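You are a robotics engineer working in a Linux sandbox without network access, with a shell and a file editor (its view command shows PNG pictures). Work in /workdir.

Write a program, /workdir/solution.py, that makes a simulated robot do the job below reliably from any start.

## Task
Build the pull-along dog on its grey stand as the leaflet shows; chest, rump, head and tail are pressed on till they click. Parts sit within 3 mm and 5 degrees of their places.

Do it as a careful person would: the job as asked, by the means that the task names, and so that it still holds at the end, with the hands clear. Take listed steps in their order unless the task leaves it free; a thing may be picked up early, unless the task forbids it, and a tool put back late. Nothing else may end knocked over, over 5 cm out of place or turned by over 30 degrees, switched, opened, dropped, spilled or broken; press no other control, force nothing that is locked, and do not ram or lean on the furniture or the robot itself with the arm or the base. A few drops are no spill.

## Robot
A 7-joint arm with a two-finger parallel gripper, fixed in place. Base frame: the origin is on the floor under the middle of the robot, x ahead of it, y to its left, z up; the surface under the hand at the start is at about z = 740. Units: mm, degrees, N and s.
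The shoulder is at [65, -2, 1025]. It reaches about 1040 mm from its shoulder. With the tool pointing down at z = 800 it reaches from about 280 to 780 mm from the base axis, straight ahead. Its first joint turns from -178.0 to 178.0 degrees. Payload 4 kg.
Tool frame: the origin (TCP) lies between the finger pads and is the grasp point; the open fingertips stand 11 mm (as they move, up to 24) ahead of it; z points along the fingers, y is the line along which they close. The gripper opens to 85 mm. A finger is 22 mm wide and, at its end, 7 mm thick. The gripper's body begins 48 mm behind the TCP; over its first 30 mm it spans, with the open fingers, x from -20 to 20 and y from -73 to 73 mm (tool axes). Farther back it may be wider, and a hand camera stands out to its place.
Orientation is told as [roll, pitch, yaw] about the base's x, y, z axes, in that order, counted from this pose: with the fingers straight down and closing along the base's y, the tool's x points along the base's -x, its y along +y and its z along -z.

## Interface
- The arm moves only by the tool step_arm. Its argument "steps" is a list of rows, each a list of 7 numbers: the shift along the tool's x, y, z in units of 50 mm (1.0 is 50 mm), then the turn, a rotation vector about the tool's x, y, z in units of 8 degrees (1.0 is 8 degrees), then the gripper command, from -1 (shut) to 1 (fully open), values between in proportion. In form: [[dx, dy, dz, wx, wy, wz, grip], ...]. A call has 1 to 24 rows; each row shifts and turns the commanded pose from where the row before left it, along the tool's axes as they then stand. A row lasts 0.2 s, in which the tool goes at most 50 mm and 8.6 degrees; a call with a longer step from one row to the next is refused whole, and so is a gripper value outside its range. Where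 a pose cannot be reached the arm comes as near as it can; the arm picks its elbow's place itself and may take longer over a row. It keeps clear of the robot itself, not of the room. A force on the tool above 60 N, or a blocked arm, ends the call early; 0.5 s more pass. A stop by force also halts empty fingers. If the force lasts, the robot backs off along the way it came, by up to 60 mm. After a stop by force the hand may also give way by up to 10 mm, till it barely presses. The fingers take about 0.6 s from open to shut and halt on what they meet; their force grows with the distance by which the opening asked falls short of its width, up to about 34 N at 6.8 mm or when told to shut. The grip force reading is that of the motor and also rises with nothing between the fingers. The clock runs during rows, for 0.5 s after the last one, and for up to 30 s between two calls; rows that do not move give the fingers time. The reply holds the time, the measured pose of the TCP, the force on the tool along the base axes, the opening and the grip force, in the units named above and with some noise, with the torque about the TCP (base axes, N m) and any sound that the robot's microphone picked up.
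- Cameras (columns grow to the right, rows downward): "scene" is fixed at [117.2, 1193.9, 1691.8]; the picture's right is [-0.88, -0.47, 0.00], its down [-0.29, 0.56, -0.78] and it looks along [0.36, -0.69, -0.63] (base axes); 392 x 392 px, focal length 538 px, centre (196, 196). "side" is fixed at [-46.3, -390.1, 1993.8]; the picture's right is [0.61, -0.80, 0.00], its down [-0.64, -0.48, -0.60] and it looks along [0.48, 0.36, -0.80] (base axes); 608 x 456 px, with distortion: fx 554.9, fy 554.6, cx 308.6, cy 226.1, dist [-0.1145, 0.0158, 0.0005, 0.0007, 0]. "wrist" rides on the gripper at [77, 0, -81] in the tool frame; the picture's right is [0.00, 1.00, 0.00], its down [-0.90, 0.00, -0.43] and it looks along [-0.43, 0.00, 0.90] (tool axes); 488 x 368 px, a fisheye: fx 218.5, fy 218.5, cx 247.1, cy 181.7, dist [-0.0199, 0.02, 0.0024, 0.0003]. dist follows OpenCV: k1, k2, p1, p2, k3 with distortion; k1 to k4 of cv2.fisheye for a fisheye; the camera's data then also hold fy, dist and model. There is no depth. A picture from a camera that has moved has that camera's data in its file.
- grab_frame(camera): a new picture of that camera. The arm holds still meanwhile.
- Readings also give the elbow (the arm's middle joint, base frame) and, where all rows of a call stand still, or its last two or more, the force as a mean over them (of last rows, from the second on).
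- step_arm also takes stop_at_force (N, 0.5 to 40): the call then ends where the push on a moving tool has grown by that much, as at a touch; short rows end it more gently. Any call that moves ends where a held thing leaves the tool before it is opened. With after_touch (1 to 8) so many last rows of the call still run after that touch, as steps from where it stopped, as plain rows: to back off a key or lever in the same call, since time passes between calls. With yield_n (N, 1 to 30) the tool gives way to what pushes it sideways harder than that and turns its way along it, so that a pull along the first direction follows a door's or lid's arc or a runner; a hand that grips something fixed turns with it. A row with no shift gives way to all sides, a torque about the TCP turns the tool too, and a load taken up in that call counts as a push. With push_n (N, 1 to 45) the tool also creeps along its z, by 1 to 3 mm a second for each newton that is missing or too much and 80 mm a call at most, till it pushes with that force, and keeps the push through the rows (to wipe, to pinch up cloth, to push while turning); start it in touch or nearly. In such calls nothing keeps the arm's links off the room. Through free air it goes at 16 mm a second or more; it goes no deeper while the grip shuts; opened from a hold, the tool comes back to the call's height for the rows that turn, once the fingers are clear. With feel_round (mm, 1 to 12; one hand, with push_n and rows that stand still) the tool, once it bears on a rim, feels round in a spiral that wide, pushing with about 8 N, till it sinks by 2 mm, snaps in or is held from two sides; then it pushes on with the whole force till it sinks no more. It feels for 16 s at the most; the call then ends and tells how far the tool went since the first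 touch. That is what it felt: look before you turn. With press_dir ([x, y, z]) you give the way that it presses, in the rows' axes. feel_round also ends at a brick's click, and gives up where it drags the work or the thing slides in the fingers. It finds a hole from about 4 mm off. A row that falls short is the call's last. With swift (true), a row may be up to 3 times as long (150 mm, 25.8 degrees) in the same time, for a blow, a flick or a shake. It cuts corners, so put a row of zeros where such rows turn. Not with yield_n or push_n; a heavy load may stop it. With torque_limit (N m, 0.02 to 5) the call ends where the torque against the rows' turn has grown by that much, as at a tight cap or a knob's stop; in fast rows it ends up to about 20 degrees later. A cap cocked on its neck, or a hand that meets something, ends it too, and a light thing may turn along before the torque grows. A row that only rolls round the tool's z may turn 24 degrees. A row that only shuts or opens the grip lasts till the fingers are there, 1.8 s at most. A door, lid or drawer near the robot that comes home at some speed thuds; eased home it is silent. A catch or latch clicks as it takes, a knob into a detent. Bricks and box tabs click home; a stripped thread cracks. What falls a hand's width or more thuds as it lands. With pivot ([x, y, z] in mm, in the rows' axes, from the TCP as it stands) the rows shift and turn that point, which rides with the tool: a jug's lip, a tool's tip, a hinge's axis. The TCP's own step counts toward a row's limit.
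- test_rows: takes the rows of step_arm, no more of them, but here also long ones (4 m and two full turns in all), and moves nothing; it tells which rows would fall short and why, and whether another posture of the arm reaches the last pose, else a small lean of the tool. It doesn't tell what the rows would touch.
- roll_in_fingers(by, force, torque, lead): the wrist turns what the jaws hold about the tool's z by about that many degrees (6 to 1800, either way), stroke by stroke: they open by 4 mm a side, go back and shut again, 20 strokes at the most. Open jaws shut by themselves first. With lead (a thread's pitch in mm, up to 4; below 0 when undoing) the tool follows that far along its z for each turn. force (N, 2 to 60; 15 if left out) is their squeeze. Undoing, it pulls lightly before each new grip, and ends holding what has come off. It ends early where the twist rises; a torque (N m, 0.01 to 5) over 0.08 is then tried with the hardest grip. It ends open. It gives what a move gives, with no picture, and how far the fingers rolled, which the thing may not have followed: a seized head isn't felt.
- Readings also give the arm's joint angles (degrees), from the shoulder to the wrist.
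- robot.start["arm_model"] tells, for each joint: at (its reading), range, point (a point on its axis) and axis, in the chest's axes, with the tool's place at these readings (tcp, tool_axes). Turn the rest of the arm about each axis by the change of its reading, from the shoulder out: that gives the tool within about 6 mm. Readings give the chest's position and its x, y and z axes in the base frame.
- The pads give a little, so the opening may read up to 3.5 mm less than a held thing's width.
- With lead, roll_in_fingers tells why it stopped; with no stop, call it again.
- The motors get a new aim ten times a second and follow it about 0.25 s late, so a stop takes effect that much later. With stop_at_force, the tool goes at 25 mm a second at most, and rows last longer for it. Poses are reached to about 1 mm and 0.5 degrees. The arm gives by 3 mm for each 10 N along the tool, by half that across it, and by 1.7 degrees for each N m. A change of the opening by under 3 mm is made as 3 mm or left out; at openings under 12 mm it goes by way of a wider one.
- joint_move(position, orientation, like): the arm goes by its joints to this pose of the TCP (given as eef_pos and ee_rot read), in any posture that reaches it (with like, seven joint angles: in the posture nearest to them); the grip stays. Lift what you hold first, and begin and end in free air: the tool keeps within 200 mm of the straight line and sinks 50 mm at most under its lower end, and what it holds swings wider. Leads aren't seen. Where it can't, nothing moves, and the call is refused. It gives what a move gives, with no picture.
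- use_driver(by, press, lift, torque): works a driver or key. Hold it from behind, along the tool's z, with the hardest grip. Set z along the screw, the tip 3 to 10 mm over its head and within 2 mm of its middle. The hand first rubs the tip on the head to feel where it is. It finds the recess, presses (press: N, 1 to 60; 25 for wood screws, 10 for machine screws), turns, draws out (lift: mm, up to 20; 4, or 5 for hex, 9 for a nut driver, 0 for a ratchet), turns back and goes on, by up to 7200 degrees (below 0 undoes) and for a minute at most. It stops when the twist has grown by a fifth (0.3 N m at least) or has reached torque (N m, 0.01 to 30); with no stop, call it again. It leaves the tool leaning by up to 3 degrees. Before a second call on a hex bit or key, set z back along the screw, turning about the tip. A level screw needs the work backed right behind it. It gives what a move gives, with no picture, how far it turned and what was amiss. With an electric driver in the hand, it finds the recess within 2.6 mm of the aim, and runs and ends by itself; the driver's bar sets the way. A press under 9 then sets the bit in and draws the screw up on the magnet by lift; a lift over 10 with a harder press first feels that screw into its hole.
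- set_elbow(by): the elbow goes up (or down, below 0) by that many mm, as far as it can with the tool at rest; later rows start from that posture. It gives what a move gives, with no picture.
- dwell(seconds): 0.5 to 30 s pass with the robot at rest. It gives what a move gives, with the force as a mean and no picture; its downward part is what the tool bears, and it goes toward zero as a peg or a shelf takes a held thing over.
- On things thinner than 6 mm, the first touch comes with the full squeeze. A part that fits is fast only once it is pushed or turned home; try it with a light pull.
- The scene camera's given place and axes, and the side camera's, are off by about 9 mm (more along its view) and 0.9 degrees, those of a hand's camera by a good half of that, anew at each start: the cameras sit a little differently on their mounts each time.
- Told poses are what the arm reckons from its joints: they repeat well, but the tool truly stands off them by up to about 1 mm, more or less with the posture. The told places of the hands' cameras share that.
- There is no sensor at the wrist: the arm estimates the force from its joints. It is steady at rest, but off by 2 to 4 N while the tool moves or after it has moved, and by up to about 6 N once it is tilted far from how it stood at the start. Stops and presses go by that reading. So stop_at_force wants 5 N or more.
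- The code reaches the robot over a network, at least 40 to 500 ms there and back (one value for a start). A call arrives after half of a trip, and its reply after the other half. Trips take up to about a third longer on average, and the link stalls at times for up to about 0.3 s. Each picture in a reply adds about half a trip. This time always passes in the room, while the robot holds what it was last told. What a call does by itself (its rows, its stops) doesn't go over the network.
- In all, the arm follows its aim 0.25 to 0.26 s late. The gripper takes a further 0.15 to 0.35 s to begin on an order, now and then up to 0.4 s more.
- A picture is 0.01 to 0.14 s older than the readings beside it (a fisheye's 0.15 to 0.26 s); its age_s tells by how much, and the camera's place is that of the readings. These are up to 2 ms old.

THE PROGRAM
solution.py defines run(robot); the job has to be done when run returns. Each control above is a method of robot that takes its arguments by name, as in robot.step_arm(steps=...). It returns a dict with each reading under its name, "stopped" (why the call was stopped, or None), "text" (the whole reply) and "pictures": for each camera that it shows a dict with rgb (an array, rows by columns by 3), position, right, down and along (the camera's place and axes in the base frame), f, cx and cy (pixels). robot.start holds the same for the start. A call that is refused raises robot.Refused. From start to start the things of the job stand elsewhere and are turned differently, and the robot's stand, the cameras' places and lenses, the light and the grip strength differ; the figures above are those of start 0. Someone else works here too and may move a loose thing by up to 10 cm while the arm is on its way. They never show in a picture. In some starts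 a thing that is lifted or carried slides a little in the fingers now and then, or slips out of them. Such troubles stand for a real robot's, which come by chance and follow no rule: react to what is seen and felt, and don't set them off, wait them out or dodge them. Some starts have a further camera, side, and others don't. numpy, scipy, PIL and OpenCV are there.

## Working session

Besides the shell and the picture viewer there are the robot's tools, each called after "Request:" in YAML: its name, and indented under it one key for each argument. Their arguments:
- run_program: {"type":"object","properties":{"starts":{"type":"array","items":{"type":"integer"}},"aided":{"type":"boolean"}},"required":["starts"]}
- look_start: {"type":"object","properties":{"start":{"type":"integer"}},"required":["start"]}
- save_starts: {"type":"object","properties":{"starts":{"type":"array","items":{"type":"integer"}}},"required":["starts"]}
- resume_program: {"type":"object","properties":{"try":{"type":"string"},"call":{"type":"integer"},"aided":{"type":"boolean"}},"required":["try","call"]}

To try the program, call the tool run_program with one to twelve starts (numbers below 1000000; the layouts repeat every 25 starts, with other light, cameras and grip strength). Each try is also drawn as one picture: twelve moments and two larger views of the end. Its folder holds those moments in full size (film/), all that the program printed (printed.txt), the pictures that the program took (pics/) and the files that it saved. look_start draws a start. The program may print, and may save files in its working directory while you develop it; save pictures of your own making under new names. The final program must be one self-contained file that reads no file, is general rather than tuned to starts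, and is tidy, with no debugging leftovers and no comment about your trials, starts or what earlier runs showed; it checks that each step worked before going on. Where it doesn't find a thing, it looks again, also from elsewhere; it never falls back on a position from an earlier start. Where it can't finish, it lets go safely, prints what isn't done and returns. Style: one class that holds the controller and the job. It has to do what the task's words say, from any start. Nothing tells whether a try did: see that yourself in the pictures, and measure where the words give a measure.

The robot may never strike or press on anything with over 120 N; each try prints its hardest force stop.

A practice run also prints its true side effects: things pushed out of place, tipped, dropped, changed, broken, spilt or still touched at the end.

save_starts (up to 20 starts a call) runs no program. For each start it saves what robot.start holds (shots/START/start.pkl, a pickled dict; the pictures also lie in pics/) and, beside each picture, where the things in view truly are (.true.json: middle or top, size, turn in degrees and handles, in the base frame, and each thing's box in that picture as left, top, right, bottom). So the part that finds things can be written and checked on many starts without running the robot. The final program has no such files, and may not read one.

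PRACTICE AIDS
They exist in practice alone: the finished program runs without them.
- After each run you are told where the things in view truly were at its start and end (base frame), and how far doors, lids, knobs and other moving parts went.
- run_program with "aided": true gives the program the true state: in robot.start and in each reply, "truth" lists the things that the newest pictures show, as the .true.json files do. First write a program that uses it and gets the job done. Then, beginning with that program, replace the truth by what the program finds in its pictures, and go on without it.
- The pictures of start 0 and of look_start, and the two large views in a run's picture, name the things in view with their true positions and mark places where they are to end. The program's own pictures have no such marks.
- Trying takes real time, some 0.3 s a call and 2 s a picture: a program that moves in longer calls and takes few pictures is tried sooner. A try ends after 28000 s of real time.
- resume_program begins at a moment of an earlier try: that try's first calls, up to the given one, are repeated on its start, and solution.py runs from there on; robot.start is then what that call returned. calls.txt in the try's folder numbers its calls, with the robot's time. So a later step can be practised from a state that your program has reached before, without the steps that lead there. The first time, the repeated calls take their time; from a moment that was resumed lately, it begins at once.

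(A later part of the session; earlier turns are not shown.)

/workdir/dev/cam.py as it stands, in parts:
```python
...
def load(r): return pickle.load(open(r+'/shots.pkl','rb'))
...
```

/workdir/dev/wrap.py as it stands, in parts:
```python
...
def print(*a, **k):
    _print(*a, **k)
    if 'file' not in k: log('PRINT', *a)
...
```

```bash
cd /workdir && cat src/b_parts.py
```

```text
# ---------------------------------------------------------------- parts and steps

def part_facts(rests, steady, grips, topples=(), spins=None, corner=None, slender=False, play=(0.4, 0.5),
               pitch=15.0, lean=65.0, entry=12.0, swerve=(0, 0, 0), press_at=None):
    """What is known of a kind of part.

    rests: the axes that can point up when it lies about; it may be put down with the first `steady` of them.
    grips: (centre, closing direction, depths of the fingertips beyond the centre, cost).
    topples: (axis that points up when it is let go, axis that points up once it has tipped over).
    spins: the axis that it is round about, and its middle if the two ends are alike.
    corner: for a part that lies so low that a tilted hand takes it with a corner of the pads, what that costs.
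    slender: it cannot be measured in the fingers where the camera sees it end on.
    play: how far it may sit off the middle between the pads, and how far turned against them.
    pitch: the step between the hand's tilts that are tried for each grip; lean: the greatest tilt on the dog.
    entry: how far it sinks after it first meets its host; swerve: where it is lined up, from just over its place.
    press_at: for a part that clicks, where a fingertip can press it home.
    """
    alike = [np.eye(4)]
    if spins is not None:
        axis, middle = spins
        alike = [pose(turn=a * axis) for a in range(0, 360, 30)]
        if middle is not None:
            alike += [S @ pose(2 * np.asarray(middle, float), 180 * X) for S in alike]
    return SimpleNamespace(rests=unit(rests), placings=unit([(up, up) for up in rests[:steady]] + list(topples)),
                           grips=grips, alike=np.array(alike), corner=corner or 0,
                           asides=(0, -6.5, 6.5) if corner else (0,),
                           slender=slender, play=np.array([2.5, play[0], 1, play[1], 3, play[1]]),
                           pitch=pitch, lean=lean, entry=entry, swerve=np.array(swerve), press_at=press_at)


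def askance(centres, across, up, depth):
    """Grips that are turned against a part's faces, for where the arm cannot reach it squarely."""
    return [(centre, apply(pose(turn=a * up), across), (depth,), ASKANCE) for centre in centres for a in (-30, 30)]


ASKANCE = 14  # the cost of such a grip
ROUND_Z = [heading(a) for a in range(0, 180, 30)]
PARTS = {
    "chassis": part_facts(
        [Z, Y, -Y, (0, 0.6, -0.8), (0, -0.6, -0.8), -Z], 3,
        [((x, 0, 9), Y, (6.5, 2, -2), cost) for x, cost in ((-29, 0), (29, 0), (0, 2), (-45, 2), (45, 2))]
        + [((x, 0, 25), X, (3, -2), 10) for x in (33, -17)] + [((8, 12 * s, 9), Z, (6, 2), 6) for s in BOTH],
        topples=[((0, 0.72 * s, 0.69), Z) for s in BOTH] + [((0, 0.98 * s, -0.17), s * Y) for s in BOTH], entry=10),
    "wheels": part_facts(
        [Z, Y], 2,
        [((0, 0, 0), Y, (12,), 0)]
        + [((0, y, 0), d[[0, 2, 1]], (8,), 8 + abs(y) / 5) for y in (0, -29, 29) for d in ROUND_Z],
        spins=(Y, (0, 0, 0)), entry=9),
    "chest": part_facts(
        [Z, Y, -Y, X, -X, (0.4, 0, -0.92), (-0.86, 0, -0.51)], 5,
        [((x, 0, 28), Y, (8, 2), abs(x - 8) / 8) for x in (8, -20)]
        + [((x, 0, 22), Z, (10, 2), 3) for x in (-10, -28)]
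        + [((20, 0, z), d, (7, 2), 2) for z in (57, 62) for d in (X, Y)]
        + askance([(-30, 10 * s, 22) for s in BOTH], Z, Y, 6) + askance([(-15, 0, 30)], Y, Z, 6),
        press_at=(-10, 0, 44)),
    "rump": part_facts(
        [Z, Y, -Y, -X, -Z, X], 5,
        [((x, 0, z), d, (8, 2), abs(x) / 8 + 3 * d[2]) for x in (0, -22, 22) for z, d in ((28, Y), (22, Z))]
        + askance([(10, 8 * s, 22) for s in BOTH], Z, Y, 6) + askance([(4, 0, 30)], Y, Z, 6),
        swerve=(-7, 0, 0), press_at=(2, 0, 44)),
    "collar": part_facts(
        [Z, X], 1, [((0, 0, 5), d, (3.5, 1), 0) for d in ROUND_Z], spins=(Z, (0, 0, 5)), corner=3.25, entry=26),
    "head": part_facts(
        [Z, Y, -Y, X, -Z], 5,
        [((0, 0, z), d, (10, 3), 3 * d[2]) for z, d in ((21, Y), (28, Y), (21, Z))]
        + [((0, 0, 34), heading(40 * s), (5, 2), 12) for s in BOTH], entry=16, press_at=(3, 0, 42)),
    "ear": part_facts(
        [(0.3 * s, 0.847, 0.438) for s in BOTH] + [-Y, -Z] + [(0.99 * s, 0, -0.13) for s in BOTH]
        + [(0, 0.883, 0.469)], 6,
        [((0, 2, 4), X, (3, 1.5), 0), ((0, 8, 3), X, (5, 1.5), 4), ((0, 13, -8), X, (5,), 5),
         ((0, 13, -25), X, (4, 1), 3), ((0, 5, 3), Y, (2.5,), 7),
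         ((0, 5.2, -14.2), unit((0, -0.44, 0.9)), (3.5, 1), 7), ((0, 12, -14.2), Z, (2, 0), 9)],
        topples=[(up, (0.3, 0.847, 0.438)) for up in ((0, 0.26, 0.97), (0, 0.883, 0.469), (0, 0.97, 0.26))],
        corner=3.25, slender=True, play=(1, 5), pitch=7.5, swerve=(0, 5, 0)),
    "tail": part_facts(
        [(1, 0, 0.045)], 1, [((0, 0, 46.5), d, (8, 5.5), 0) for d in ROUND_Z],
        topples=[((0.7, 0, 0.7), (1, 0, 0.045))], spins=(Z, None), corner=20, slender=True, play=(0.4, 1.5),
        lean=92, swerve=(0, 0, 14), press_at=(0, 0, 54)),
}

# The leaflet's steps: the part, what it goes on, and where.
STEPS = [
    ("chassis", "stand", pose((0, 0, 30))),
    ("wheels", "chassis", pose((60, 0, 12))),
    ("wheels", "chassis", pose((-60, 0, 12))),
    ("chest", "chassis", pose((48, 0, 18))),
    ("rump", "chassis", pose((-48, 0, 18))),
    ("collar", "chest", pose((20, 0, 44))),
    ("head", "chest", pose((20, 0, 54))),
    ("ear", "head", pose((-4, 10.5, 42))),
    ("ear", "head", pose((-4, -10.5, 42), 180 * Z)),
    ("tail", "rump", pose((-18, 0, 44))),
]
COUNTS = Counter(["stand", "leaflet", "block"] + [kind for kind, _, _ in STEPS])
MAIN_COLOUR = {kind: max(model, key=lambda s: ConvexHull(s.corners).volume).colour for kind, model in MODELS.items()}
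LEAST_PATCH = {GREY: 3000, PAPER: 8000, ORANGE: 500, RED: 120, BLUE: 120, WOOD: 1200, BROWN: 100}  # in square mm
LEAST_AGREED = {kind: 0.35 if colour in (BROWN, RED, BLUE) else 0.6 for kind, colour in MAIN_COLOUR.items()}
ALL_WAYS = [np.sqrt(1 - z * z) * heading(137.5 * i) + z * Z for i, z in enumerate(np.linspace(-0.99, 0.99, 70))]


def same_pose(a, b, shift, turn):
    """Whether two things are of a kind and lie alike, within a shift and a turn."""
    if a.kind != b.kind or np.linalg.norm(middle_of(a) - middle_of(b)) > shift:
        return False
    alike = PARTS[a.kind].alike if a.kind in PARTS else [np.eye(4), pose(turn=180 * Z)]
    return min(np.linalg.norm(turn_of(inverse(a.pose) @ b.pose @ S)) for S in alike) < turn


@lru_cache(maxsize=None)
def grasps_of(kind):
    """All grasps of a part: the tool's poses in the part's frame, the widths and the costs."""
    model, facts = MODELS[kind], PARTS[kind]
    points = np.vstack([np.r_[s.corners, s.edges[:, 0]] for s in model])
    tools, widths, costs = [], [], []
    for centre, across, depths, cost in facts.grips:
        first = unit(np.cross(across, np.cross(Z, across))) if abs(across[2]) < 0.99 else X
        for a, depth, aside in itertools.product(np.arange(0, 360, facts.pitch), depths, facts.asides):
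            along = apply(pose(turn=a * across), first)
            axes = np.c_[np.cross(across, along), across, along]
            x, y, z = ((points - centre) @ axes - (aside, 0, depth)).T
            pinched = y[(np.abs(x) < 11) & (z < 0) & (z > -37)]
            surely = y[(np.abs(x) < 9) & (z < -0.5) & (z > -35)]
            if len(surely) < 4 or np.ptp(pinched) - np.ptp(surely) > 4:
                continue
            width, off = np.ptp(pinched), (pinched.max() + pinched.min()) / 2
            if width > 75 or abs(off) > (8 if cost == ASKANCE else 1):
                continue
            tool = pose(centre, axes) @ pose((aside, off, depth - tip_ahead(width)))
            hand = hand_model(round(width) + (10 if cost == ASKANCE else 6)) + WRIST
            if space_between(hand, tool, model, np.eye(4)) > 1.5:
                for T in (tool, tool @ pose(turn=180 * Z)):
                    end_on = max(34 - angle(apply(T, CAMERA_PLACE) - centre, Z), 0) * facts.slender
                    tools.append(T)
                    widths.append(width)
                    costs.append(cost + end_on + (depths[0] - depth) / 2 + (facts.corner if aside else 0))
    return np.array(tools), np.array(widths), np.array(costs)


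# ---------------------------------------------------------------- the arm

SHOULDER = np.array([60.0, 0.0, 1024.8])
UPPER_ARM, FOREARM, HAND = 420.8, 314.3, 309.5
CAMERA_PLACE, CAMERA_AXIS = np.array([77.0, 0.0, -81.0]), np.array([-0.43, 0.0, 0.9])


def postures(tools):
    """For each tool pose the easiest joint angles, and the strain in them (inf if out of reach)."""
    def dot(a, b):
        return (a * b).sum(-1)

    tx, ty, tz, place = np.moveaxis(tools[:, :3], -1, 0)
    wrist = place - HAND * tz - SHOULDER
    span, out = np.linalg.norm(wrist, axis=1), unit(wrist)
    lift = np.arccos(np.clip((UPPER_ARM ** 2 + span ** 2 - FOREARM ** 2) / (2 * UPPER_ARM * span), -1, 1))[:, None]
    side = unit(np.cross(Z, out))
    best, least = np.zeros((len(tools), 7)), np.full(len(tools), np.inf)
    for swivel in np.radians([0, 20, -20, 40, -40]):
        upper = np.cos(lift) * out + np.sin(lift) * (np.cos(swivel) * np.cross(out, side) + np.sin(swivel) * side)
        fore = unit(wrist - UPPER_ARM * upper)
        y2, y4 = unit(np.cross(Z, upper)), unit(np.cross(upper, fore))
        q = np.degrees([np.arctan2(upper[:, 1], upper[:, 0]), np.arccos(np.clip(upper[:, 2], -1, 1)),
                        -np.arctan2(dot(fore, y2), dot(fore, np.cross(y2, upper))), np.radians(angle(upper, fore)),
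                        -np.arctan2(dot(tz, y4), dot(tz, np.cross(y4, fore))), np.radians(angle(fore, tz)),
                        np.arctan2(dot(fore, ty), dot(fore, tx))]).T
        over = np.abs(q[:, 4]) > 100
        q[over] = (q[over] * (1, 1, 1, 1, 1, -1, 1) + (0, 0, 0, 0, 180, 0, 180) + 180) % 360 - 180
        j4, j6, j7 = np.abs(q[:, [3, 5, 6]].T)
        strain = 6 * swivel ** 2 + (np.maximum(j7 - 130, 0) / 14) ** 2 + (np.maximum(j6 - 95, 0) / 8) ** 2
        strain += (np.maximum(25 - j6, 0) / 9) ** 2 + 10 * over + (np.maximum(np.abs(j4 - 80) - 40, 0) / 9) ** 2
        strain[(j4 < 14) | (j4 > 138) | (j6 > 112) | (j7 > 166)] = np.inf
        best[strain < least] = q[strain < least]
        least = np.minimum(strain, least)
    return best, least


def within_reach(tool):
    """The pose, drawn in or out so that the elbow is neither stretched nor folded."""
    wrist = tool[:3, 3] - HAND * tool[:3, 2] - SHOULDER
    out = np.hypot(*wrist[:2])
    limits = np.sqrt(np.maximum(np.array([300.0, 712.0]) ** 2 - wrist[2] ** 2, 0))
    return shifted(tool, unit(wrist * (1, 1, 0)) * (np.clip(out, *limits) - out))


def tool_at(joints):
    """The tool's pose at these joint angles, to about a centimetre."""
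    T = pose(SHOULDER)
    for q, axis, length in zip(joints, (Z, Y, -Z, Y, -Z, Y, -Z), (0, UPPER_ARM, 0, FOREARM, 0, HAND, 0)):
        T = T @ pose(turn=q * axis) @ pose(length * Z)
    return T @ pose(turn=180 * Z)
```

```bash
cd /workdir && sed -n '449,803p' runs/026_start164/log.txt | grep -v -E "shot|survey|reidentify" | cut -c1-170 | awk 'NR<28 || NR>125' | head -130
```

```text
[893 1743s] DROPPED tail [ 4.3 -9.   0. ]
[893 1743s] PRINT Setback: test drop of the tail
[893 1743s] recover
[896 1748s] mount_part
[896 1748s] check_dog
[912 1776s]    seat ear 2.9
[912 1776s]    seat ear 1.8
[912 1776s] explore
[939 1824s]   review gone new tail@[ 613.  -173.1  747.7] e=0.86 missing []
[939 1824s]   plan tail@[ 613.  -173.1  747.7] e=0.86 w18 tip[-5  0 45] tilt 12>75 final=True 
[944 1833s] inspect tail@[ 613.  -172.7  747.5] e=0.85
[957 1855s]   plan tail@[ 613.  -172.2  746.8] e=0.77 w18 tip[-5  0 46] tilt 3>3 final=False 
[963 1871s] take tail@[ 612.9 -172.3  746.5] e=0.79 T[19  0 47] 17.80
[967 1879s]     step_arm3 {} p=[611.0, -147.3, 766.9] F=[0.8, -0.3, -1.1] gap=17.6 gf=25.5 
[970 1882s]    held [-0.4 -0.5 -0.2] [-0.1 -0.  -1. ] 0.76
[970 1882s] put_down T[ 499 -192  747] T[ 499 -192  747]
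[975 1894s]    held [1.  0.5 1. ] [-0.  -1.   0.3] 0.79
[979 1902s]   plan tail@[ 483.3 -205.1  747.9] e=0.79 w18 tip[-5  0 45] tilt 12>75 final=True 
[984 1910s] inspect tail@[ 485.6 -205.7  747.7] e=0.81
[999 1940s]   plan tail@[ 484.6 -206.1  747. ] e=0.83 w18 tip[-5  0 46] tilt 3>3 final=False 
[1007 1964s] take tail@[ 484.8 -206.1  746.9] e=0.80 T[19  0 47] 17.80
[1011 1974s]     step_arm3 {} p=[466.0, -222.3, 766.8] F=[-0.1, -1.1, 0.3] gap=17.6 gf=26.2 
[1014 1976s]    held [-0.3  0.4  1.9] [ 0.  -1.7  0.6] 0.81
[1014 1976s] put_down T[ 499 -192  747] T[ 499 -192  747]
[1018 1982s]    held [ 0.1 -0.2 -0.5] [ 0.   0.3 -0.1] 0.82
[1022 1990s]   plan tail@[ 483.3 -205.1  747.9] e=0.82 w18 tip[-5  0 45] tilt 12>75 final=True 
[1027 1998s] inspect tail@[ 483.4 -204.2  747.7] e=0.81
[1413 2797s]    held [-6.   0.4  1.5] [-0.2 -2.2  0.3] 0.78 SLIDE
[1416 2801s]    held [-0.3 -0.1  1. ] [ 0.1 -1.3 -0.1] 0.8
[1417 2804s]     step_arm14 {'stop_at_force': 7} p=[589.7, -40.3, 881.2] F=[0.3, -2.3, -0.9] gap=17.6 gf=26.2 stopped in row 12: TOUCH
[1417 2804s]    proud [ 2.1  0.2 13. ]
[1418 2811s]     step_arm5 {'push_n': 10, 'press_dir': [0.99, -0.05, 0.15], 'feel_round': 4} p=[587.5, -43.4, 870.8] F=[1.7, -1.1, -0.5] gap=8.4 gf=25.4 the tool went sin
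[1420 2812s] PRINT Setback: the tail slipped out of the fingers
[1420 2812s] recover
[1421 2814s]     step_arm3 {} p=[587.6, -43.4, 870.8] F=[1.5, -0.9, -1.2] gap=8.4 gf=26.0 
[1422 2815s] put_down T[ 499 -192  747] T[ 499 -192  747]
[1427 2825s]    held [-9.5  2.5 -0.9] [-1.7 -1.   3.3] 0.76 SLIDE
[1431 2835s] inspect tail@[ 483.3 -205.1  747.9] e=0.76
[1447 2871s] mount_part
[1447 2871s] check_dog
[1461 2898s]    seat ear 2.4
[1461 2898s]    seat ear 0.8
[1461 2898s]   plan tail@[ 484.1 -203.5  747.3] e=0.80 w18 tip[-5  0 46] tilt 2>3 final=False 
[1468 2916s] take tail@[ 484.1 -203.4  747.1] e=0.81 T[19  0 47] 17.80
[1472 2924s]     step_arm3 {} p=[465.1, -218.9, 767.1] F=[0.6, -0.9, -0.7] gap=17.6 gf=26.0 
[1475 2926s]    held [-0.1  0.3  0.1] [-0.   0.2  0. ] 0.78
[1475 2926s] put_down T[ 499 -192  747] T[ 499 -192  747]
[1479 2933s]    held [ 0.1 -0.   0. ] [-0.   0.1 -0. ] 0.78
[1483 2941s]   plan tail@[ 483.3 -205.1  747.9] e=0.78 w18 tip[-5  0 45] tilt 12>75 final=True 
[1492 2963s] inspect tail@[ 483.7 -205.3  747.7] e=0.83
[1505 2986s]   plan tail@[ 482.8 -205.3  746.9] e=0.80 w18 tip[-5  0 46] tilt 3>3 final=False 
[1510 2997s] take tail@[ 482.9 -205.1  746.8] e=0.82 T[19  0 47] 17.80
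[1514 3005s]     step_arm3 {} p=[463.6, -221.0, 767.0] F=[0.6, 0.5, -2.5] gap=17.6 gf=26.3 
[1517 3008s]    held [-0.7  0.  -0.7] [ 0.  -0.6  0.2] 0.82
[1517 3008s] put_down T[ 499 -192  747] T[ 499 -192  747]
[1521 3014s]    held [0.3 0.1 0.3] [-0.   0.3 -0. ] 0.81
[1525 3022s]   plan tail@[ 483.3 -205.1  747.9] e=0.81 w18 tip[-5  0 45] tilt 12>75 final=True 
[1534 3044s] inspect tail@[ 483.1 -205.1  747.7] e=0.86
[1547 3066s]   plan tail@[ 482.1 -205.2  747. ] e=0.83 w18 tip[-5  0 46] tilt 3>90 final=True 
[1553 3080s] take tail@[ 482.2 -205.2  746.9] e=0.81 T[19  0 47] 17.80
[1557 3088s]     step_arm3 {} p=[463.2, -220.6, 766.8] F=[-0.5, 0.6, -1.5] gap=17.6 gf=25.6 
[1560 3091s]    held [-0.1  0.6  0.6] [-0.  -0.8  0.7] 0.76
[1560 3091s] insert 9 T[0 0 0]
[1565 3102s]    held [-0.7 -0.1  0.5] [ 0.  -0.3 -0.1] 0.74
[1568 3106s]    held [-0.1 -0.3 -0.2] [ 0.1  0.7 -0.2] 0.73
[1571 3109s]    held [0.2 0.1 0.2] [-0.  -0.7  0.1] 0.74
[1574 3112s]    held [0.2 0.1 0.3] [ 0.  -0.2  0.2] 0.76
[1576 3120s]    proud [ -0.6 -19.   -0.6]
[1577 3139s]     step_arm5 {'push_n': 10, 'press_dir': [1.0, 0.01, 0.03], 'feel_round': 4} p=[584.2, -121.4, 830.7] F=[0.3, -1.2, 6.2] gap=17.6 gf=26.0 the tool went sinc
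[1579 3141s]    held [-0.1 -0.2 -1.1] [-0.2  0.  -0.2] 0.76
[1582 3145s]    held [-0.1  0.1  1.2] [ 0.2 -0.7  0.1] 0.72
[1582 3145s] PRINT Setback: the tail shifted too far in the fingers
[1582 3145s] recover
[1583 3147s]     step_arm3 {} p=[583.1, -123.1, 894.5] F=[2.5, -2.2, -3.1] gap=17.6 gf=25.8 
[1584 3148s] put_down T[ 470 -219  747] T[ 470 -219  747]
[1589 3160s]    held [ 1.9 -0.3 -0.1] [-0.   0.3  0.1] 0.77
[1593 3169s] inspect tail@[ 449.4 -219.2  747.9] e=0.77
[1606 3190s] mount_part
[1606 3190s] check_dog
[1620 3219s]    seat ear 2.2
[1620 3219s]    seat ear 1.1
[1620 3219s]    seat collar inf
[1620 3219s] inspect collar@[601.  112.  836.2] e=0.80
[1633 3242s]    seat wheels inf
[1633 3242s] inspect wheels@[601.8 -15.  781.2] e=0.46
```

```bash
cd /workdir && cat src/e_vision.py
```

```text
    # ------------------------------------------------------------ fitting models to pictures

    def make_view(self, picture, tool, gap):
        """A wrist picture, balanced on the table's colour, with what is needed to measure in it."""
        hand = thing("hand", np.eye(4), hand_model(round(gap * 4) / 4))
        hand.held = True
        axes = np.array([picture["right"], picture["down"], picture["along"]], float).T
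        told = pose(picture["position"], Rotation.from_matrix(axes).as_matrix())
        view = SimpleNamespace(lens=picture, told=told, tool=tool, gap=gap, hand=hand)
        rgb = picture["rgb"].astype(np.float32)
        rows, columns = rgb.shape[:2]
        pixels = np.stack(np.meshgrid(np.arange(columns), np.arange(rows)), axis=-1).astype(float)
        view.lit = (np.linalg.norm(pixels - (picture["cx"], picture["cy"]), axis=-1) < 232).astype(np.float32)
        view.lit[:3] = view.lit[-3:] = 0
        view.rays = to_rays(picture, pixels[::2, ::2])
        camera = self.camera(view)
        rays = view.rays[::3, ::3].reshape(-1, 3) @ camera[:3, :3].T
        bare = np.isinf(self.trace(view, rays, self.items + [hand])[0]) & self.on_table(camera[:3, 3], rays)
        colours, lit = rgb[::6, ::6].reshape(-1, 3), view.lit[::6, ::6].ravel() > 0
        colours = colours[lit & bare] if (lit & bare).sum() > 50 else colours[lit]
        bright = colours[colours.sum(1) >= np.percentile(colours.sum(1), 40)]
        unclipped = colours[colours.max(1) < 248]
        if len(unclipped) > 30:
            unclipped = unclipped[unclipped.sum(1) >= np.percentile(unclipped.sum(1), 40)]
        tint = np.median(unit(unclipped if len(unclipped) > 18 else bright), axis=0)
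        view.image = rgb / np.maximum(tint * np.median(bright[:, 2]) / tint[2], 1).astype(np.float32)
        view.shares = colour_shares(view.image)
        return view

    def on_table(self, origin, rays):
        """Which rays end on the table, whose extent is known from the stand on it."""
        x, y, _ = (origin + rays * (TABLE_Z - origin[2]) / np.minimum(rays[:, 2:], -1e-3)).T
        stand = self.find("stand")
        if stand is None:
            return (x > 300) & (x < 900) & (np.abs(y) < 560)
        return (np.abs(x - stand.pose[0, 3] - 25) < 385) & (np.abs(y - stand.pose[1, 3] + 15) < 635)

    def camera(self, view):
        return view.told @ self.mount

    @staticmethod
    def placed(item, view):
        return view.tool @ item.pose if item.held else item.pose

    def trace(self, view, rays, scene):
        """What rays from the camera meet first: (distance, colour)."""
        origin = self.camera(view)[:3, 3]
        nearest, colour = np.full(len(rays), np.inf), np.full(len(rays), TABLE)
        for item in scene:
            back = inverse(self.placed(item, view))
            far, met = cast(apply(back, origin), rays @ back[:3, :3].T, item.model)
            colour = np.where(far < nearest, met, colour)
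            nearest = np.minimum(far, nearest)
        return nearest, colour

    def outline(self, view, item, scene):
        """The points of a thing's outline that show in a view, with the thing's colour at each."""
        camera, T = self.camera(view), self.placed(item, view)
        back = inverse(camera)
        eye = apply(inverse(T), camera[:3, 3])
        rims, inner = [], []
        for s in item.model[:2] if item.kind == "hand" else item.model:
            facing = np.einsum("nki,ni->nk", s.edges[:, 2:], eye - s.edges[:, 0])
            if s.facing is None or s.facing @ unit(eye - s.middle) > 0.3:
                rims.append(s.edges[facing[:, 0] * facing[:, 1] < 0])
                inner += [s.colour] * len(rims[-1])
        rims, inner = np.concatenate(rims), np.array(inner)
        points = apply(T, rims[:, 0])
        far = np.linalg.norm(points - camera[:3, 3], axis=1)
        rays = (points - camera[:3, 3]) / far[:, None]
        along = rims[:, 1] @ T[:3, :3].T
        outward = unit(np.cross(along, rays))
        outward *= np.sign(np.sum(outward * ((rims[:, 2] + rims[:, 3]) @ T[:3, :3].T), axis=1))[:, None]
        pixels = to_pixels(view.lens, apply(back, points))
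        slope = np.stack([to_pixels(view.lens, apply(back, points + 0.1 * d)) - pixels for d in (X, Y, Z)], -1) * 10
        tangent = unit(np.einsum("nij,nj->ni", slope, along))
        normal = tangent[:, ::-1] * (1, -1)
        normal *= np.sign(np.einsum("ni,nij,nj->n", normal, slope, outward))[:, None]
        beside = [unit(rays + outward * px / view.lens["f"]) for px in (0.0, 2.0, -1.5)]
        depth, colour = (a.reshape(3, -1) for a in self.trace(view, np.vstack(beside), scene))
        shows = (depth[0] > far - 1.0) & (colour[1] != inner) & (colour[2] == inner) & (points[:, 2] > TABLE_Z - 3)
        shows &= (depth[1] > far - 6.0) & (sample(view.lit, pixels[None])[0] > 0.9)
        shows &= ~((colour[1] == SHADE) | ((inner == SHADE) & np.isin(colour[1], (TABLE, GREY, BLACK, BROWN))))
        return SimpleNamespace(points=points[shows], pixels=pixels[shows], normal=normal[shows],
                               tangent=tangent[shows], inner=inner[shows],
                               slope=np.einsum("ni,nij->nj", normal, slope)[shows])

    @staticmethod
    def find_edges(view, line, reach):
        """How many pixels outward of each outline point the picture's edge lies, and how clear it is."""
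        steps = np.arange(-2 * np.ceil(reach) - 6, 2 * np.ceil(reach) + 7) / 2
        across = line.pixels[:, None] + steps[:, None] * line.normal[:, None]
        profile = np.mean([sample(view.image, across + t * line.tangent[:, None]) for t in (-1, 0, 1)], axis=0)
        shares = np.array([sample(s, across) for s in view.shares])
        shares[GREY] += 0.5 * shares[BLACK]
        shares[BROWN] += 0.5 * shares[BLACK]
        shares[BLACK] = np.maximum(shares[BLACK], shares[SHADE])
        own = shares[line.inner, np.arange(len(across))]
        step = profile[:, 6:-2] - profile[:, 2:-6]
        strength = np.linalg.norm(step + profile[:, 5:-3] - profile[:, 3:-5], axis=-1) / 2
        change = np.maximum(own[:, :-8], own[:, 1:-7]) - np.minimum(own[:, 8:], own[:, 7:-1])
        darker = np.clip(step.mean(-1) / 0.12, 0, 1)
        change = np.where((line.inner == SHADE)[:, None], darker, np.clip(change, 0, 1))
        peak = (strength[:, 1:-1] >= strength[:, :-2]) & (strength[:, 1:-1] >= strength[:, 2:])
        clear = (np.minimum(strength / 0.12, 1) * np.sqrt(change))[:, 1:-1] * peak
        steps = steps[5:-5]
        best = np.argmax(clear * np.sqrt(strength[:, 1:-1]) / (1 + (steps / reach) ** 2), axis=1)
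        n = np.arange(len(best))
        a, b, c = (strength[n, best + k] for k in range(3))
        return steps[best] + 0.25 * np.clip((a - c) / np.minimum(a - 2 * b + c, -1e-6), -1, 1), clear[n, best]

    def fit(self, views, groups, reaches=(6, 4, 2.5, 1.5, 1.5), mount=None):
        """Moves things so that their outlines lie on the edges in the views.

        A group is (things, spread): the things move as one body, and the spread tells how far
        off they may be (three shifts, three turns; in the tool's axes where they are held).
        With `mount`, such a spread for the camera on its mount, the camera is fitted too.
        Gives for each group the share of its outline that was found.
        """
        moving = [item for items, _ in groups for item in items]
        scene = moving + [item for item in self.items if item not in moving]
        spread = np.concatenate([s for _, s in groups] + [mount if mount is not None else np.full(6, 1e-4)])
        moved, found = np.zeros(len(spread)), None
        for reach in reaches:
            centres = [(tip_ahead(views[0].gap) - 6) * Z if items[0].held else middle_of(items[0])
                       for items, _ in groups]
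            measured = []
            for view in views:
                eye = self.camera(view)
                seen = [(g, item) for g, (items, _) in enumerate(groups) for item in items]
                for g, item in seen + ([(-1, view.hand)] if mount is not None else []):
                    line = self.outline(view, item, scene + [view.hand])
                    if len(line.points) == 0:
                        continue
                    offset, clear = self.find_edges(view, line, reach)
                    row = np.zeros((len(offset), len(spread)))
                    if g >= 0:
                        frame = view.tool if item.held else np.eye(4)
                        arm = line.points - apply(frame, centres[g])
                        row[:, 6 * g:6 * g + 3] = line.slope @ frame[:3, :3]
                        row[:, 6 * g + 3:6 * g + 6] = np.radians(np.cross(arm, line.slope) @ frame[:3, :3])
                    row[:, -6:-3] = -line.slope @ eye[:3, :3]
                    row[:, -3:] = -np.radians(np.cross(line.points - eye[:3, 3], line.slope) @ eye[:3, :3])
                    measured.append((row, offset, clear, np.full(len(offset), g), line.inner))
            if not measured:
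                return [0.0] * len(groups)
            rows, offsets, weights, owners, colours = map(np.concatenate, zip(*measured))
            step, prior = np.zeros(len(spread)), spread ** -2.0
            for scale in (reach, reach / 2, reach / 3, reach / 3):
                w = weights / (1 + ((offsets - rows @ step) / scale) ** 2) ** 2 / max(scale, 0.7) ** 2
                step = np.linalg.solve(rows.T @ (rows * w[:, None]) + np.diag(prior),
                                       rows.T @ (w * offsets) - prior * moved)
            moved += step
            for (items, _), centre, s in zip(groups, centres, step.reshape(-1, 6)):
                for item in items:
                    item.pose = pose(centre + s[:3], s[3:]) @ shifted(item.pose, -centre)
            if mount is not None:
                self.mount = self.mount @ pose(step[-6:-3], step[-3:])
            found = np.minimum(weights * 2, 1) * np.exp(-((offsets - rows @ step) / 1.2) ** 2)
        shares = []
        for g in range(len(groups)):
            mine = owners == g
            parts = [found[mine & (colours == c)] for c in np.unique(colours[mine])]
            worth = [np.sqrt(len(p)) for p in parts]
            shares.append(float(np.average([p.mean() for p in parts], weights=worth)) if mine.sum() > 12 else 0.0)
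        return shares
```

```bash
cd /workdir && cat > dev/t17.py <<'E'
import pickle, sys, numpy as np
for run in sys.argv[1:]:
    f=open(f'runs/{run}/views.pkl','rb'); out=[]; i=0
    while True:
        try: p=pickle.load(f)
        except EOFError: break
        for k,T,h,b,a in p['items']:
            if k=='chassis' and b:
                e=np.abs(T[:3,:3].T@T[:3,:3]-np.eye(3)).max(); out.append((i,e))
        i+=1
    print(run,[(i,f'{e:.0e}') for i,e in out[::max(len(out)//7,1)]+out[-1:]], 'first>1e-3:', next((i for i,e in out if e>1e-3),None))
E
python dev/t17.py 026_start164 026_start165 026_start169 026_start151 022_start133 022_start139
for s in 164 165 169 151 152; do echo == $s; awk '/insert 9/{p=1} /mount_part|recover|check_dog/{p=0} p' runs/026_start$s/log.txt | grep -v shot | sed -e "s/'press_dir': \[[^]]*\],//" -e 's/step_arm//' -e 's/gf=[0-9.]*//' | cut -c1-260 | grep -v -E "held .* 0\.[0-9]+$" | head -24; done
```

```text
026_start164 [(21, '5e-15'), (60, '1e-11'), (99, '1e-09'), (138, '8e-08'), (177, '3e-07'), (216, '7e-07'), (255, '4e-02'), (294, '2e+02'), (295, '2e+02')] first>1e-3: 243
026_start165 [(20, '7e-15'), (49, '4e-12'), (78, '6e-11'), (107, '3e-08'), (136, '3e-05'), (165, '2e-03'), (194, '9e-01'), (222, '1e+00')] first>1e-3: 163
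026_start169 [(17, '2e-15'), (32, '5e-14'), (47, '6e-12'), (62, '5e-11'), (77, '2e-10'), (92, '2e-09'), (107, '5e-08'), (122, '2e-06'), (124, '2e-06')] first>1e-3: None
026_start151 [(14, '1e-14'), (26, '2e-13'), (38, '3e-12'), (50, '4e-11'), (62, '8e-11'), (74, '3e-10'), (86, '1e-09'), (98, '1e-08'), (100, '1e-08')] first>1e-3: None
022_start133 [(14, '9e-15'), (46, '5e-13'), (78, '5e-13'), (110, '4e-12'), (142, '4e-09'), (174, '9e-06'), (206, '5e-03'), (238, '2e-01'), (242, '3e-01')] first>1e-3: 195
022_start139 [(17, '3e-15'), (29, '5e-14'), (41, '2e-13'), (53, '6e-12'), (65, '9e-11'), (77, '2e-10'), (89, '5e-08'), (101, '3e-06'), (105, '6e-06')] first>1e-3: None
== 164
[810 1583s] insert 9 T[0 0 0]
[811 1587s]     22 {} p=[626.5, -188.6, 870.0] F=[1.0, -0.6, 0.2] gap=0.0  heard: thud | stopped in row 15: the held thing left the tool; the commanded pose is now the measured one
[811 1587s] PRINT Setback: the tail slipped out of the fingers
[887 1729s] insert 9 T[0 0 0]
[892 1741s]     3 {} p=[595.9, -46.2, 951.7] F=[1.9, -2.9, -0.3] gap=26.5  heard: thud
[893 1743s] DROPPED tail [ 4.3 -9.   0. ]
[893 1743s] PRINT Setback: test drop of the tail
[1293 2528s] insert 9 T[0 0 0]
[1305 2551s]     14 {'stop_at_force': 7} p=[586.7, -41.0, 889.7] F=[2.3, -3.9, -1.2] gap=17.6  stopped in row 12: TOUCH
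[1305 2551s]    proud [ 0.3  0.1 12.6]
[1306 2568s]     5 {'push_n': 10,  'feel_round': 4} p=[589.6, -43.7, 884.6] F=[1.0, -1.2, 5.0] gap=17.6  the tool went since the first touch: [2.7, -3.1, -4.9]
[1308 2570s]    held [-5.5  2.6  1.1] [-0.1 -1.5  3.6] 0.75 SLIDE
[1318 2583s]     14 {'stop_at_force': 7} p=[586.4, -41.5, 885.4] F=[1.8, -3.0, -0.3] gap=17.6  stopped in row 12: TOUCH
[1318 2583s]    proud [-0.4  0.1 12.6]
[1319 2600s]     5 {'push_n': 10,  'feel_round': 4} p=[584.5, -45.9, 879.8] F=[-0.4, -3.1, 5.2] gap=17.6  the tool went since the first touch: [-1.8, -4.2, -5.5]
[1321 2602s]    held [-5.9  0.4  1.6] [ 0.1 -1.8  0.3] 0.77 SLIDE
[1328 2612s]     14 {'stop_at_force': 7} p=[591.5, -39.3, 880.8] F=[1.8, -2.7, 0.0] gap=17.6  stopped in row 11: TOUCH
[1328 2612s]    proud [ 1.2  0.6 12.9]
[1329 2620s]     5 {'push_n': 10,  'feel_round': 4} p=[595.5, -41.5, 870.5] F=[2.2, -2.5, -0.8] gap=8.4  the tool went since the first touch: [3.7, -2.3, -10.1] | stopped in row 5: it sank and bears again, or is held from two sides; the commanded pose is now t
[1331 2621s] PRINT Setback: the tail slipped out of the fingers
[1385 2723s] insert 9 T[0 0 0]
[1394 2743s]     14 {'stop_at_force': 7} p=[589.0, -39.9, 889.7] F=[1.8, -2.2, -0.9] gap=17.6  stopped in row 12: TOUCH
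[1394 2743s]    proud [ 0.6  0.  12.2]
[1395 2760s]     5 {'push_n': 10,  'feel_round': 4} p=[585.3, -41.5, 884.4] F=[3.7, -4.4, 4.5] gap=17.6  the tool went since the first touch: [-3.9, -1.5, -5.4]
== 165
[549 956s] insert 9 T[0 0 0]
[556 975s] DROPPED tail [-19.3  -7.1   0. ]
[556 975s] PRINT Setback: test drop of the tail
[609 1057s] insert 9 T[0 0 0]
[619 1077s]     14 {'stop_at_force': 7} p=[640.8, -34.9, 896.7] F=[-1.4, 1.9, -0.6] gap=17.6  stopped in row 12: TOUCH
[619 1077s]    proud [-0.   1.1 12. ]
[620 1094s]     5 {'push_n': 10,  'feel_round': 4} p=[642.8, -30.7, 892.8] F=[-2.3, 4.6, 5.5] gap=17.6  the tool went since the first touch: [2.2, 4.0, -3.7]
[629 1103s]     14 {'stop_at_force': 7} p=[641.5, -36.4, 892.9] F=[-0.9, 2.5, 0.0] gap=17.6  stopped in row 12: TOUCH
[629 1103s]    proud [ 1.2  0.5 11.9]
[630 1120s]     5 {'push_n': 10,  'feel_round': 4} p=[643.5, -38.5, 887.1] F=[1.3, 4.1, 5.0] gap=17.6  the tool went since the first touch: [2.0, -2.3, -5.6]
[632 1121s]    held [-6.   3.4 -2.8] [-1.5  3.9  3.7] 0.67 SLIDE
[639 1130s]     14 {'stop_at_force': 7} p=[639.4, -37.1, 885.8] F=[-0.6, 2.0, 0.1] gap=17.6  stopped in row 11: TOUCH
[639 1130s]    proud [-0.3  1.8 12.9]
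[640 1147s]     5 {'push_n': 10,  'feel_round': 4} p=[635.0, -36.3, 881.5] F=[-0.8, 1.9, 7.0] gap=17.6  the tool went since the first touch: [-4.3, 1.2, -4.4]
[643 1149s] PRINT Setback: the tail did not go in
[733 1299s] insert 9 T[0 0 0]
[745 1317s]     14 {'stop_at_force': 7} p=[639.2, -36.5, 896.9] F=[-0.7, 1.5, -0.1] gap=17.6  stopped in row 12: TOUCH
[745 1317s]    proud [-0.2  0.5 11.9]
[746 1334s]     5 {'push_n': 10,  'feel_round': 4} p=[635.6, -33.1, 893.0] F=[1.4, 0.5, 6.9] gap=17.6  the tool went since the first touch: [-3.4, 3.1, -3.7]
[755 1343s]     14 {'stop_at_force': 7} p=[639.5, -36.8, 892.7] F=[-0.3, 2.9, 0.3] gap=17.6  stopped in row 12: TOUCH
[755 1343s]    proud [ 0.3  0.8 11.6]
[756 1360s]     5 {'push_n': 10,  'feel_round': 4} p=[640.0, -31.5, 887.5] F=[-1.2, 1.8, 7.0] gap=17.6  the tool went since the first touch: [0.5, 5.4, -5.3]
[758 1362s]    held [-4.2 -0.  -5.3] [-0.6  2.8 -0.2] 0.76 SLIDE
[765 1370s]     14 {'stop_at_force': 7} p=[637.9, -34.2, 886.7] F=[-0.2, 2.7, 0.2] gap=17.6  stopped in row 11: TOUCH
== 169
[485 925s] insert 9 T[0 0 0]
[491 941s]     3 {} p=[616.2, -270.2, 959.5] F=[-0.2, 0.6, 1.1] gap=26.7  heard: thud
[492 942s] DROPPED tail [21.9  9.2  0. ]
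[492 942s] PRINT Setback: test drop of the tail
[573 1093s] insert 9 T[0 0 0]
[586 1120s]     14 {'stop_at_force': 7} p=[584.2, -279.2, 895.7] F=[1.5, 0.4, 2.0] gap=17.6  stopped in row 12: TOUCH
[586 1120s]    proud [ 0.7  0.5 11.7]
[587 1137s]     5 {'push_n': 10,  'feel_round': 4} p=[586.8, -274.2, 891.3] F=[0.4, 0.6, 8.9] gap=17.6  the tool went since the first touch: [2.6, 5.1, -4.0]
[596 1148s]     14 {'stop_at_force': 7} p=[583.3, -280.6, 890.9] F=[1.0, -1.0, 1.3] gap=17.6  stopped in row 12: TOUCH
[596 1148s]    proud [ 0.7 -0.4 11.7]
[597 1166s]     5 {'push_n': 10,  'feel_round': 4} p=[580.8, -277.5, 885.5] F=[1.8, -2.1, 7.4] gap=17.6  the tool went since the first touch: [-2.3, 3.2, -5.1]
[599 1167s]    held [-4.1 -2.4 -5.5] [-0.1  2.4 -3.4] 0.79 SLIDE
[606 1177s]     14 {'stop_at_force': 7} p=[585.1, -279.8, 884.8] F=[2.0, -1.0, 1.0] gap=17.6  stopped in row 12: TOUCH
[606 1177s]    proud [ 0.9 -1.1 11.7]
[607 1194s]     5 {'push_n': 10,  'feel_round': 4} p=[581.3, -280.8, 875.1] F=[0.6, -1.1, 0.4] gap=8.4  the tool went since the first touch: [-4.0, -1.1, -9.5]
[609 1196s] PRINT Setback: the tail slipped out of the fingers
[663 1297s] insert 9 T[0 0 0]
[673 1314s]    proud [ 1.  -0.7  0.6]
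[674 1317s]     5 {'push_n': 18, 'press_dir': [-0.97, -0.01, 0.24]} p=[591.4, -286.5, 882.6] F=[0.0, 0.5, 17.2] gap=17.6  heard: snap
[674 1317s]    proud [ 2.8  0.2 -0.5]
== 151
[470 838s] insert 9 T[0 0 0]
[477 854s] DROPPED tail [ 9.7 -5.6  0. ]
[477 854s] PRINT Setback: test drop of the tail
[531 940s] insert 9 T[0 0 0]
[542 959s]    proud [-0.2 -0.4  0.8]
[543 960s]     5 {'push_n': 18, 'press_dir': [0.96, -0.0, 0.28]} p=[590.0, 13.9, 884.2] F=[-0.1, -2.8, 17.9] gap=17.9  heard: snap
[543 960s]    proud [ 0.1 -0.3 -0.4]
== 152
[529 1053s] insert 9 T[0 0 0]
[534 1064s] DROPPED tail [ -3.4 -31.6   0. ]
[534 1064s] PRINT Setback: test drop of the tail
[608 1189s] insert 9 T[0 0 0]
[619 1209s]    proud [1.1 0.3 1.8]
[620 1211s]     5 {'push_n': 18, 'press_dir': [0.96, 0.01, 0.28]} p=[592.6, 13.6, 882.9] F=[-1.0, -2.0, 17.2] gap=17.6  heard: snap
[620 1211s]    proud [1.4 1.3 0.1]
```

```bash
cd /workdir && n=$(grep -n "DROPPED ear" runs/026_start158/log.txt | head -1 | cut -d: -f1); sed -n "$((n-6)),$((n+150))p" runs/026_start158/log.txt | grep -v -E "shot|survey" | cut -c1-190 | head -50; grep -n -A12 '"tail":\|"rump":' src/b_models.py | head -40
```

```text
[294 515s]     step_arm3 {} p=[529.0, -7.8, 769.2] F=[0.9, 1.7, 3.8] gap=20.0 gf=39.3 
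[297 518s]    held [0.2 0.9 0.2] [ 3.  -1.   3.1] 0.82
[297 518s] insert 7 T[0 0 0]
[302 529s]     step_arm3 {} p=[620.6, 124.4, 965.0] F=[1.7, 2.1, 1.0] gap=28.9 gf=0.0 heard: thud
[303 530s]     step_arm3 {} p=[620.6, 124.4, 965.1] F=[1.7, 2.1, 1.1] gap=28.9 gf=0.0 heard: thud, thud
[303 530s] DROPPED ear [-3.3 17.4  0. ]
[303 530s] PRINT Setback: test drop of the ear
[303 530s] recover
[306 534s] mount_part
[306 534s] check_dog
[322 560s] explore
[370 625s] inspect ear@[649.5 119.5 852.4] e=0.90
[385 657s]   reidentify [v v v] ear@[649.5 119.5 852.4] e=0.90 -> None 7.7s
[412 706s]   plan ear@[ 622.4 -413.2  745.9] e=0.86 w20 tip[0 1 3] tilt 39>23 final=True 
[418 720s]   reidentify [v] ear@[ 623.  -413.1  745.7] e=0.95 -> ear@[ 623.  -413.1  745.7] e=0.95 0.4s
[418 720s] take ear@[ 623.  -413.1  745.7] e=0.95 T[ 0 11 25] 19.78
[422 726s]     step_arm3 {} p=[599.8, -435.0, 768.7] F=[3.4, 1.5, 2.0] gap=20.0 gf=40.3 
[425 729s]    held [0.2 0.4 0.2] [ 1.2 -0.6  2.2] 0.72
[425 729s] insert 7 T[0 0 0]
[430 740s]    held [-1.8 -0.2 -0.2] [-0.1 -0.3 -1. ] 0.73
[433 743s]    held [ 0.2  0.3 -0.1] [ 0.1 -0.   0.2] 0.69
[434 746s]     step_arm11 {'stop_at_force': 7} p=[629.4, 109.2, 920.0] F=[0.5, 2.6, 0.9] gap=20.0 gf=40.0 stopped in row 9: TOUCH
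[434 746s]    proud [ 1.   0.  11.5]
[435 764s]     step_arm5 {'push_n': 10, 'press_dir': [0.37, -0.01, 0.93], 'feel_round': 4} p=[624.6, 111.5, 908.9] F=[-0.4, -8.3, 12.5] gap=20.0 gf=40.3 the tool went since the first touch: 
[437 765s]    held [-1.  -0.3  0.3] [-1.7 -2.1 -1.7] 0.55
[437 765s]    proud [-1.8  2.   0.9]
[442 772s]    seat ear 2.1
[442 772s] mount_part
[442 772s] explore
[517 887s] explore
[591 1003s] PRINT Setback: the ear could not be found
[591 1003s] recover
[594 1007s] mount_part
[594 1007s] check_dog
[607 1028s]    seat ear 2.6
[607 1028s] explore
[657 1102s] inspect ear@[650.1 109.2 841.2] e=0.84
[674 1134s]   reidentify [v v v] ear@[645.1 110.7 838.6] e=0.84 -> ear@[649.2 133.5 787.4] e=0.35 7.5s
[674 1134s]   plan ear@[649.2 133.5 787.4] e=0.35 NONE 
[674 1134s] inspect ear@[649.2 133.5 787.4] e=0.35
[687 1184s]   reidentify [v v] ear@[652.4 134.9 787.4] e=0.35 -> None 6.7s
[687 1184s] explore
[764 1308s] PRINT Setback: the ear could not be found
[764 1308s] recover
[767 1312s] mount_part
[767 1312s] check_dog
[781 1337s]    seat ear 2.9
[781 1337s] explore
78:        "rump": [solid(ORANGE, body_block(-1, 20)), spot((-18, 0, 44), Z, 4.25)]
79-        + [spot((x, 0, 0), -Z, 4.3) for x in (31, -35)]
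80-        + [spot((7.5 + x * s, 20 * s, z), s * Y, r) for s in BOTH for x, z, r in ((8.3, 21, 13.5), (-16.7, 29, 6.7))],
81-        "collar": [solid(BLUE, lathe([(0, 18), (1, 19), (9, 19), (10, 18)]))]
82-        + [spot((0, 0, 5 + 5 * s), s * Z, 10.8) for s in BOTH],
83-        "head": [solid(ORANGE, skull),
84-                 solid(ORANGE, lathe([(21, 14.5), (53, 10), (56, 7)], 0, (0, 0, 17), 16)),
85-                 solid(BLACK, lathe([(56, 4), (59, 6), (64, 3)], 0, (0, 0, 18.5), 12)),
86-                 solid(SHADE, box((-7.3, 7.3), (-7.3, 7.3), (-0.1, 0.1)), -Z)]
87-        + [spot((-4, 10.5 * s, 42), Z, 3.2) for s in BOTH]
88-        + [spot((13.5, 20 * s, 29.5), s * Y, 2.5) for s in BOTH],
89-        "ear": [solid(BROWN, box((-8.7, 8.7), (-5.5, 10.7), (0, 7.5))),
90-                solid(BROWN, np.array([(s * x, y, z) for x, z in flap for s in BOTH for y in (10.7, 15.9)])),
--
92:        "tail": [solid(WOOD, lathe([(-12, 4), (0, 4)], sides=12)),
93-                 solid(BROWN, lathe([(0, 7), (5.5, 7), (6.5, 4.5)], sides=16)),
94-                 solid(BROWN, lathe([(5.5, 4.7), (39, 3.2)], sides=12)),
95-                 solid(BROWN, lathe([(39, 5.5), (42.4, 8.9), (50.6, 8.9), (54, 5.5)], sides=16))],
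96-    }
97-
98-
99-MODELS = build_models()
100-
101-
102-def tip_ahead(gap):
103-    """How far the fingertips stand ahead of the TCP at this opening."""
104-    return np.sqrt(57.5 ** 2 - (gap / 2 - 5.7) ** 2) - 33.0
```

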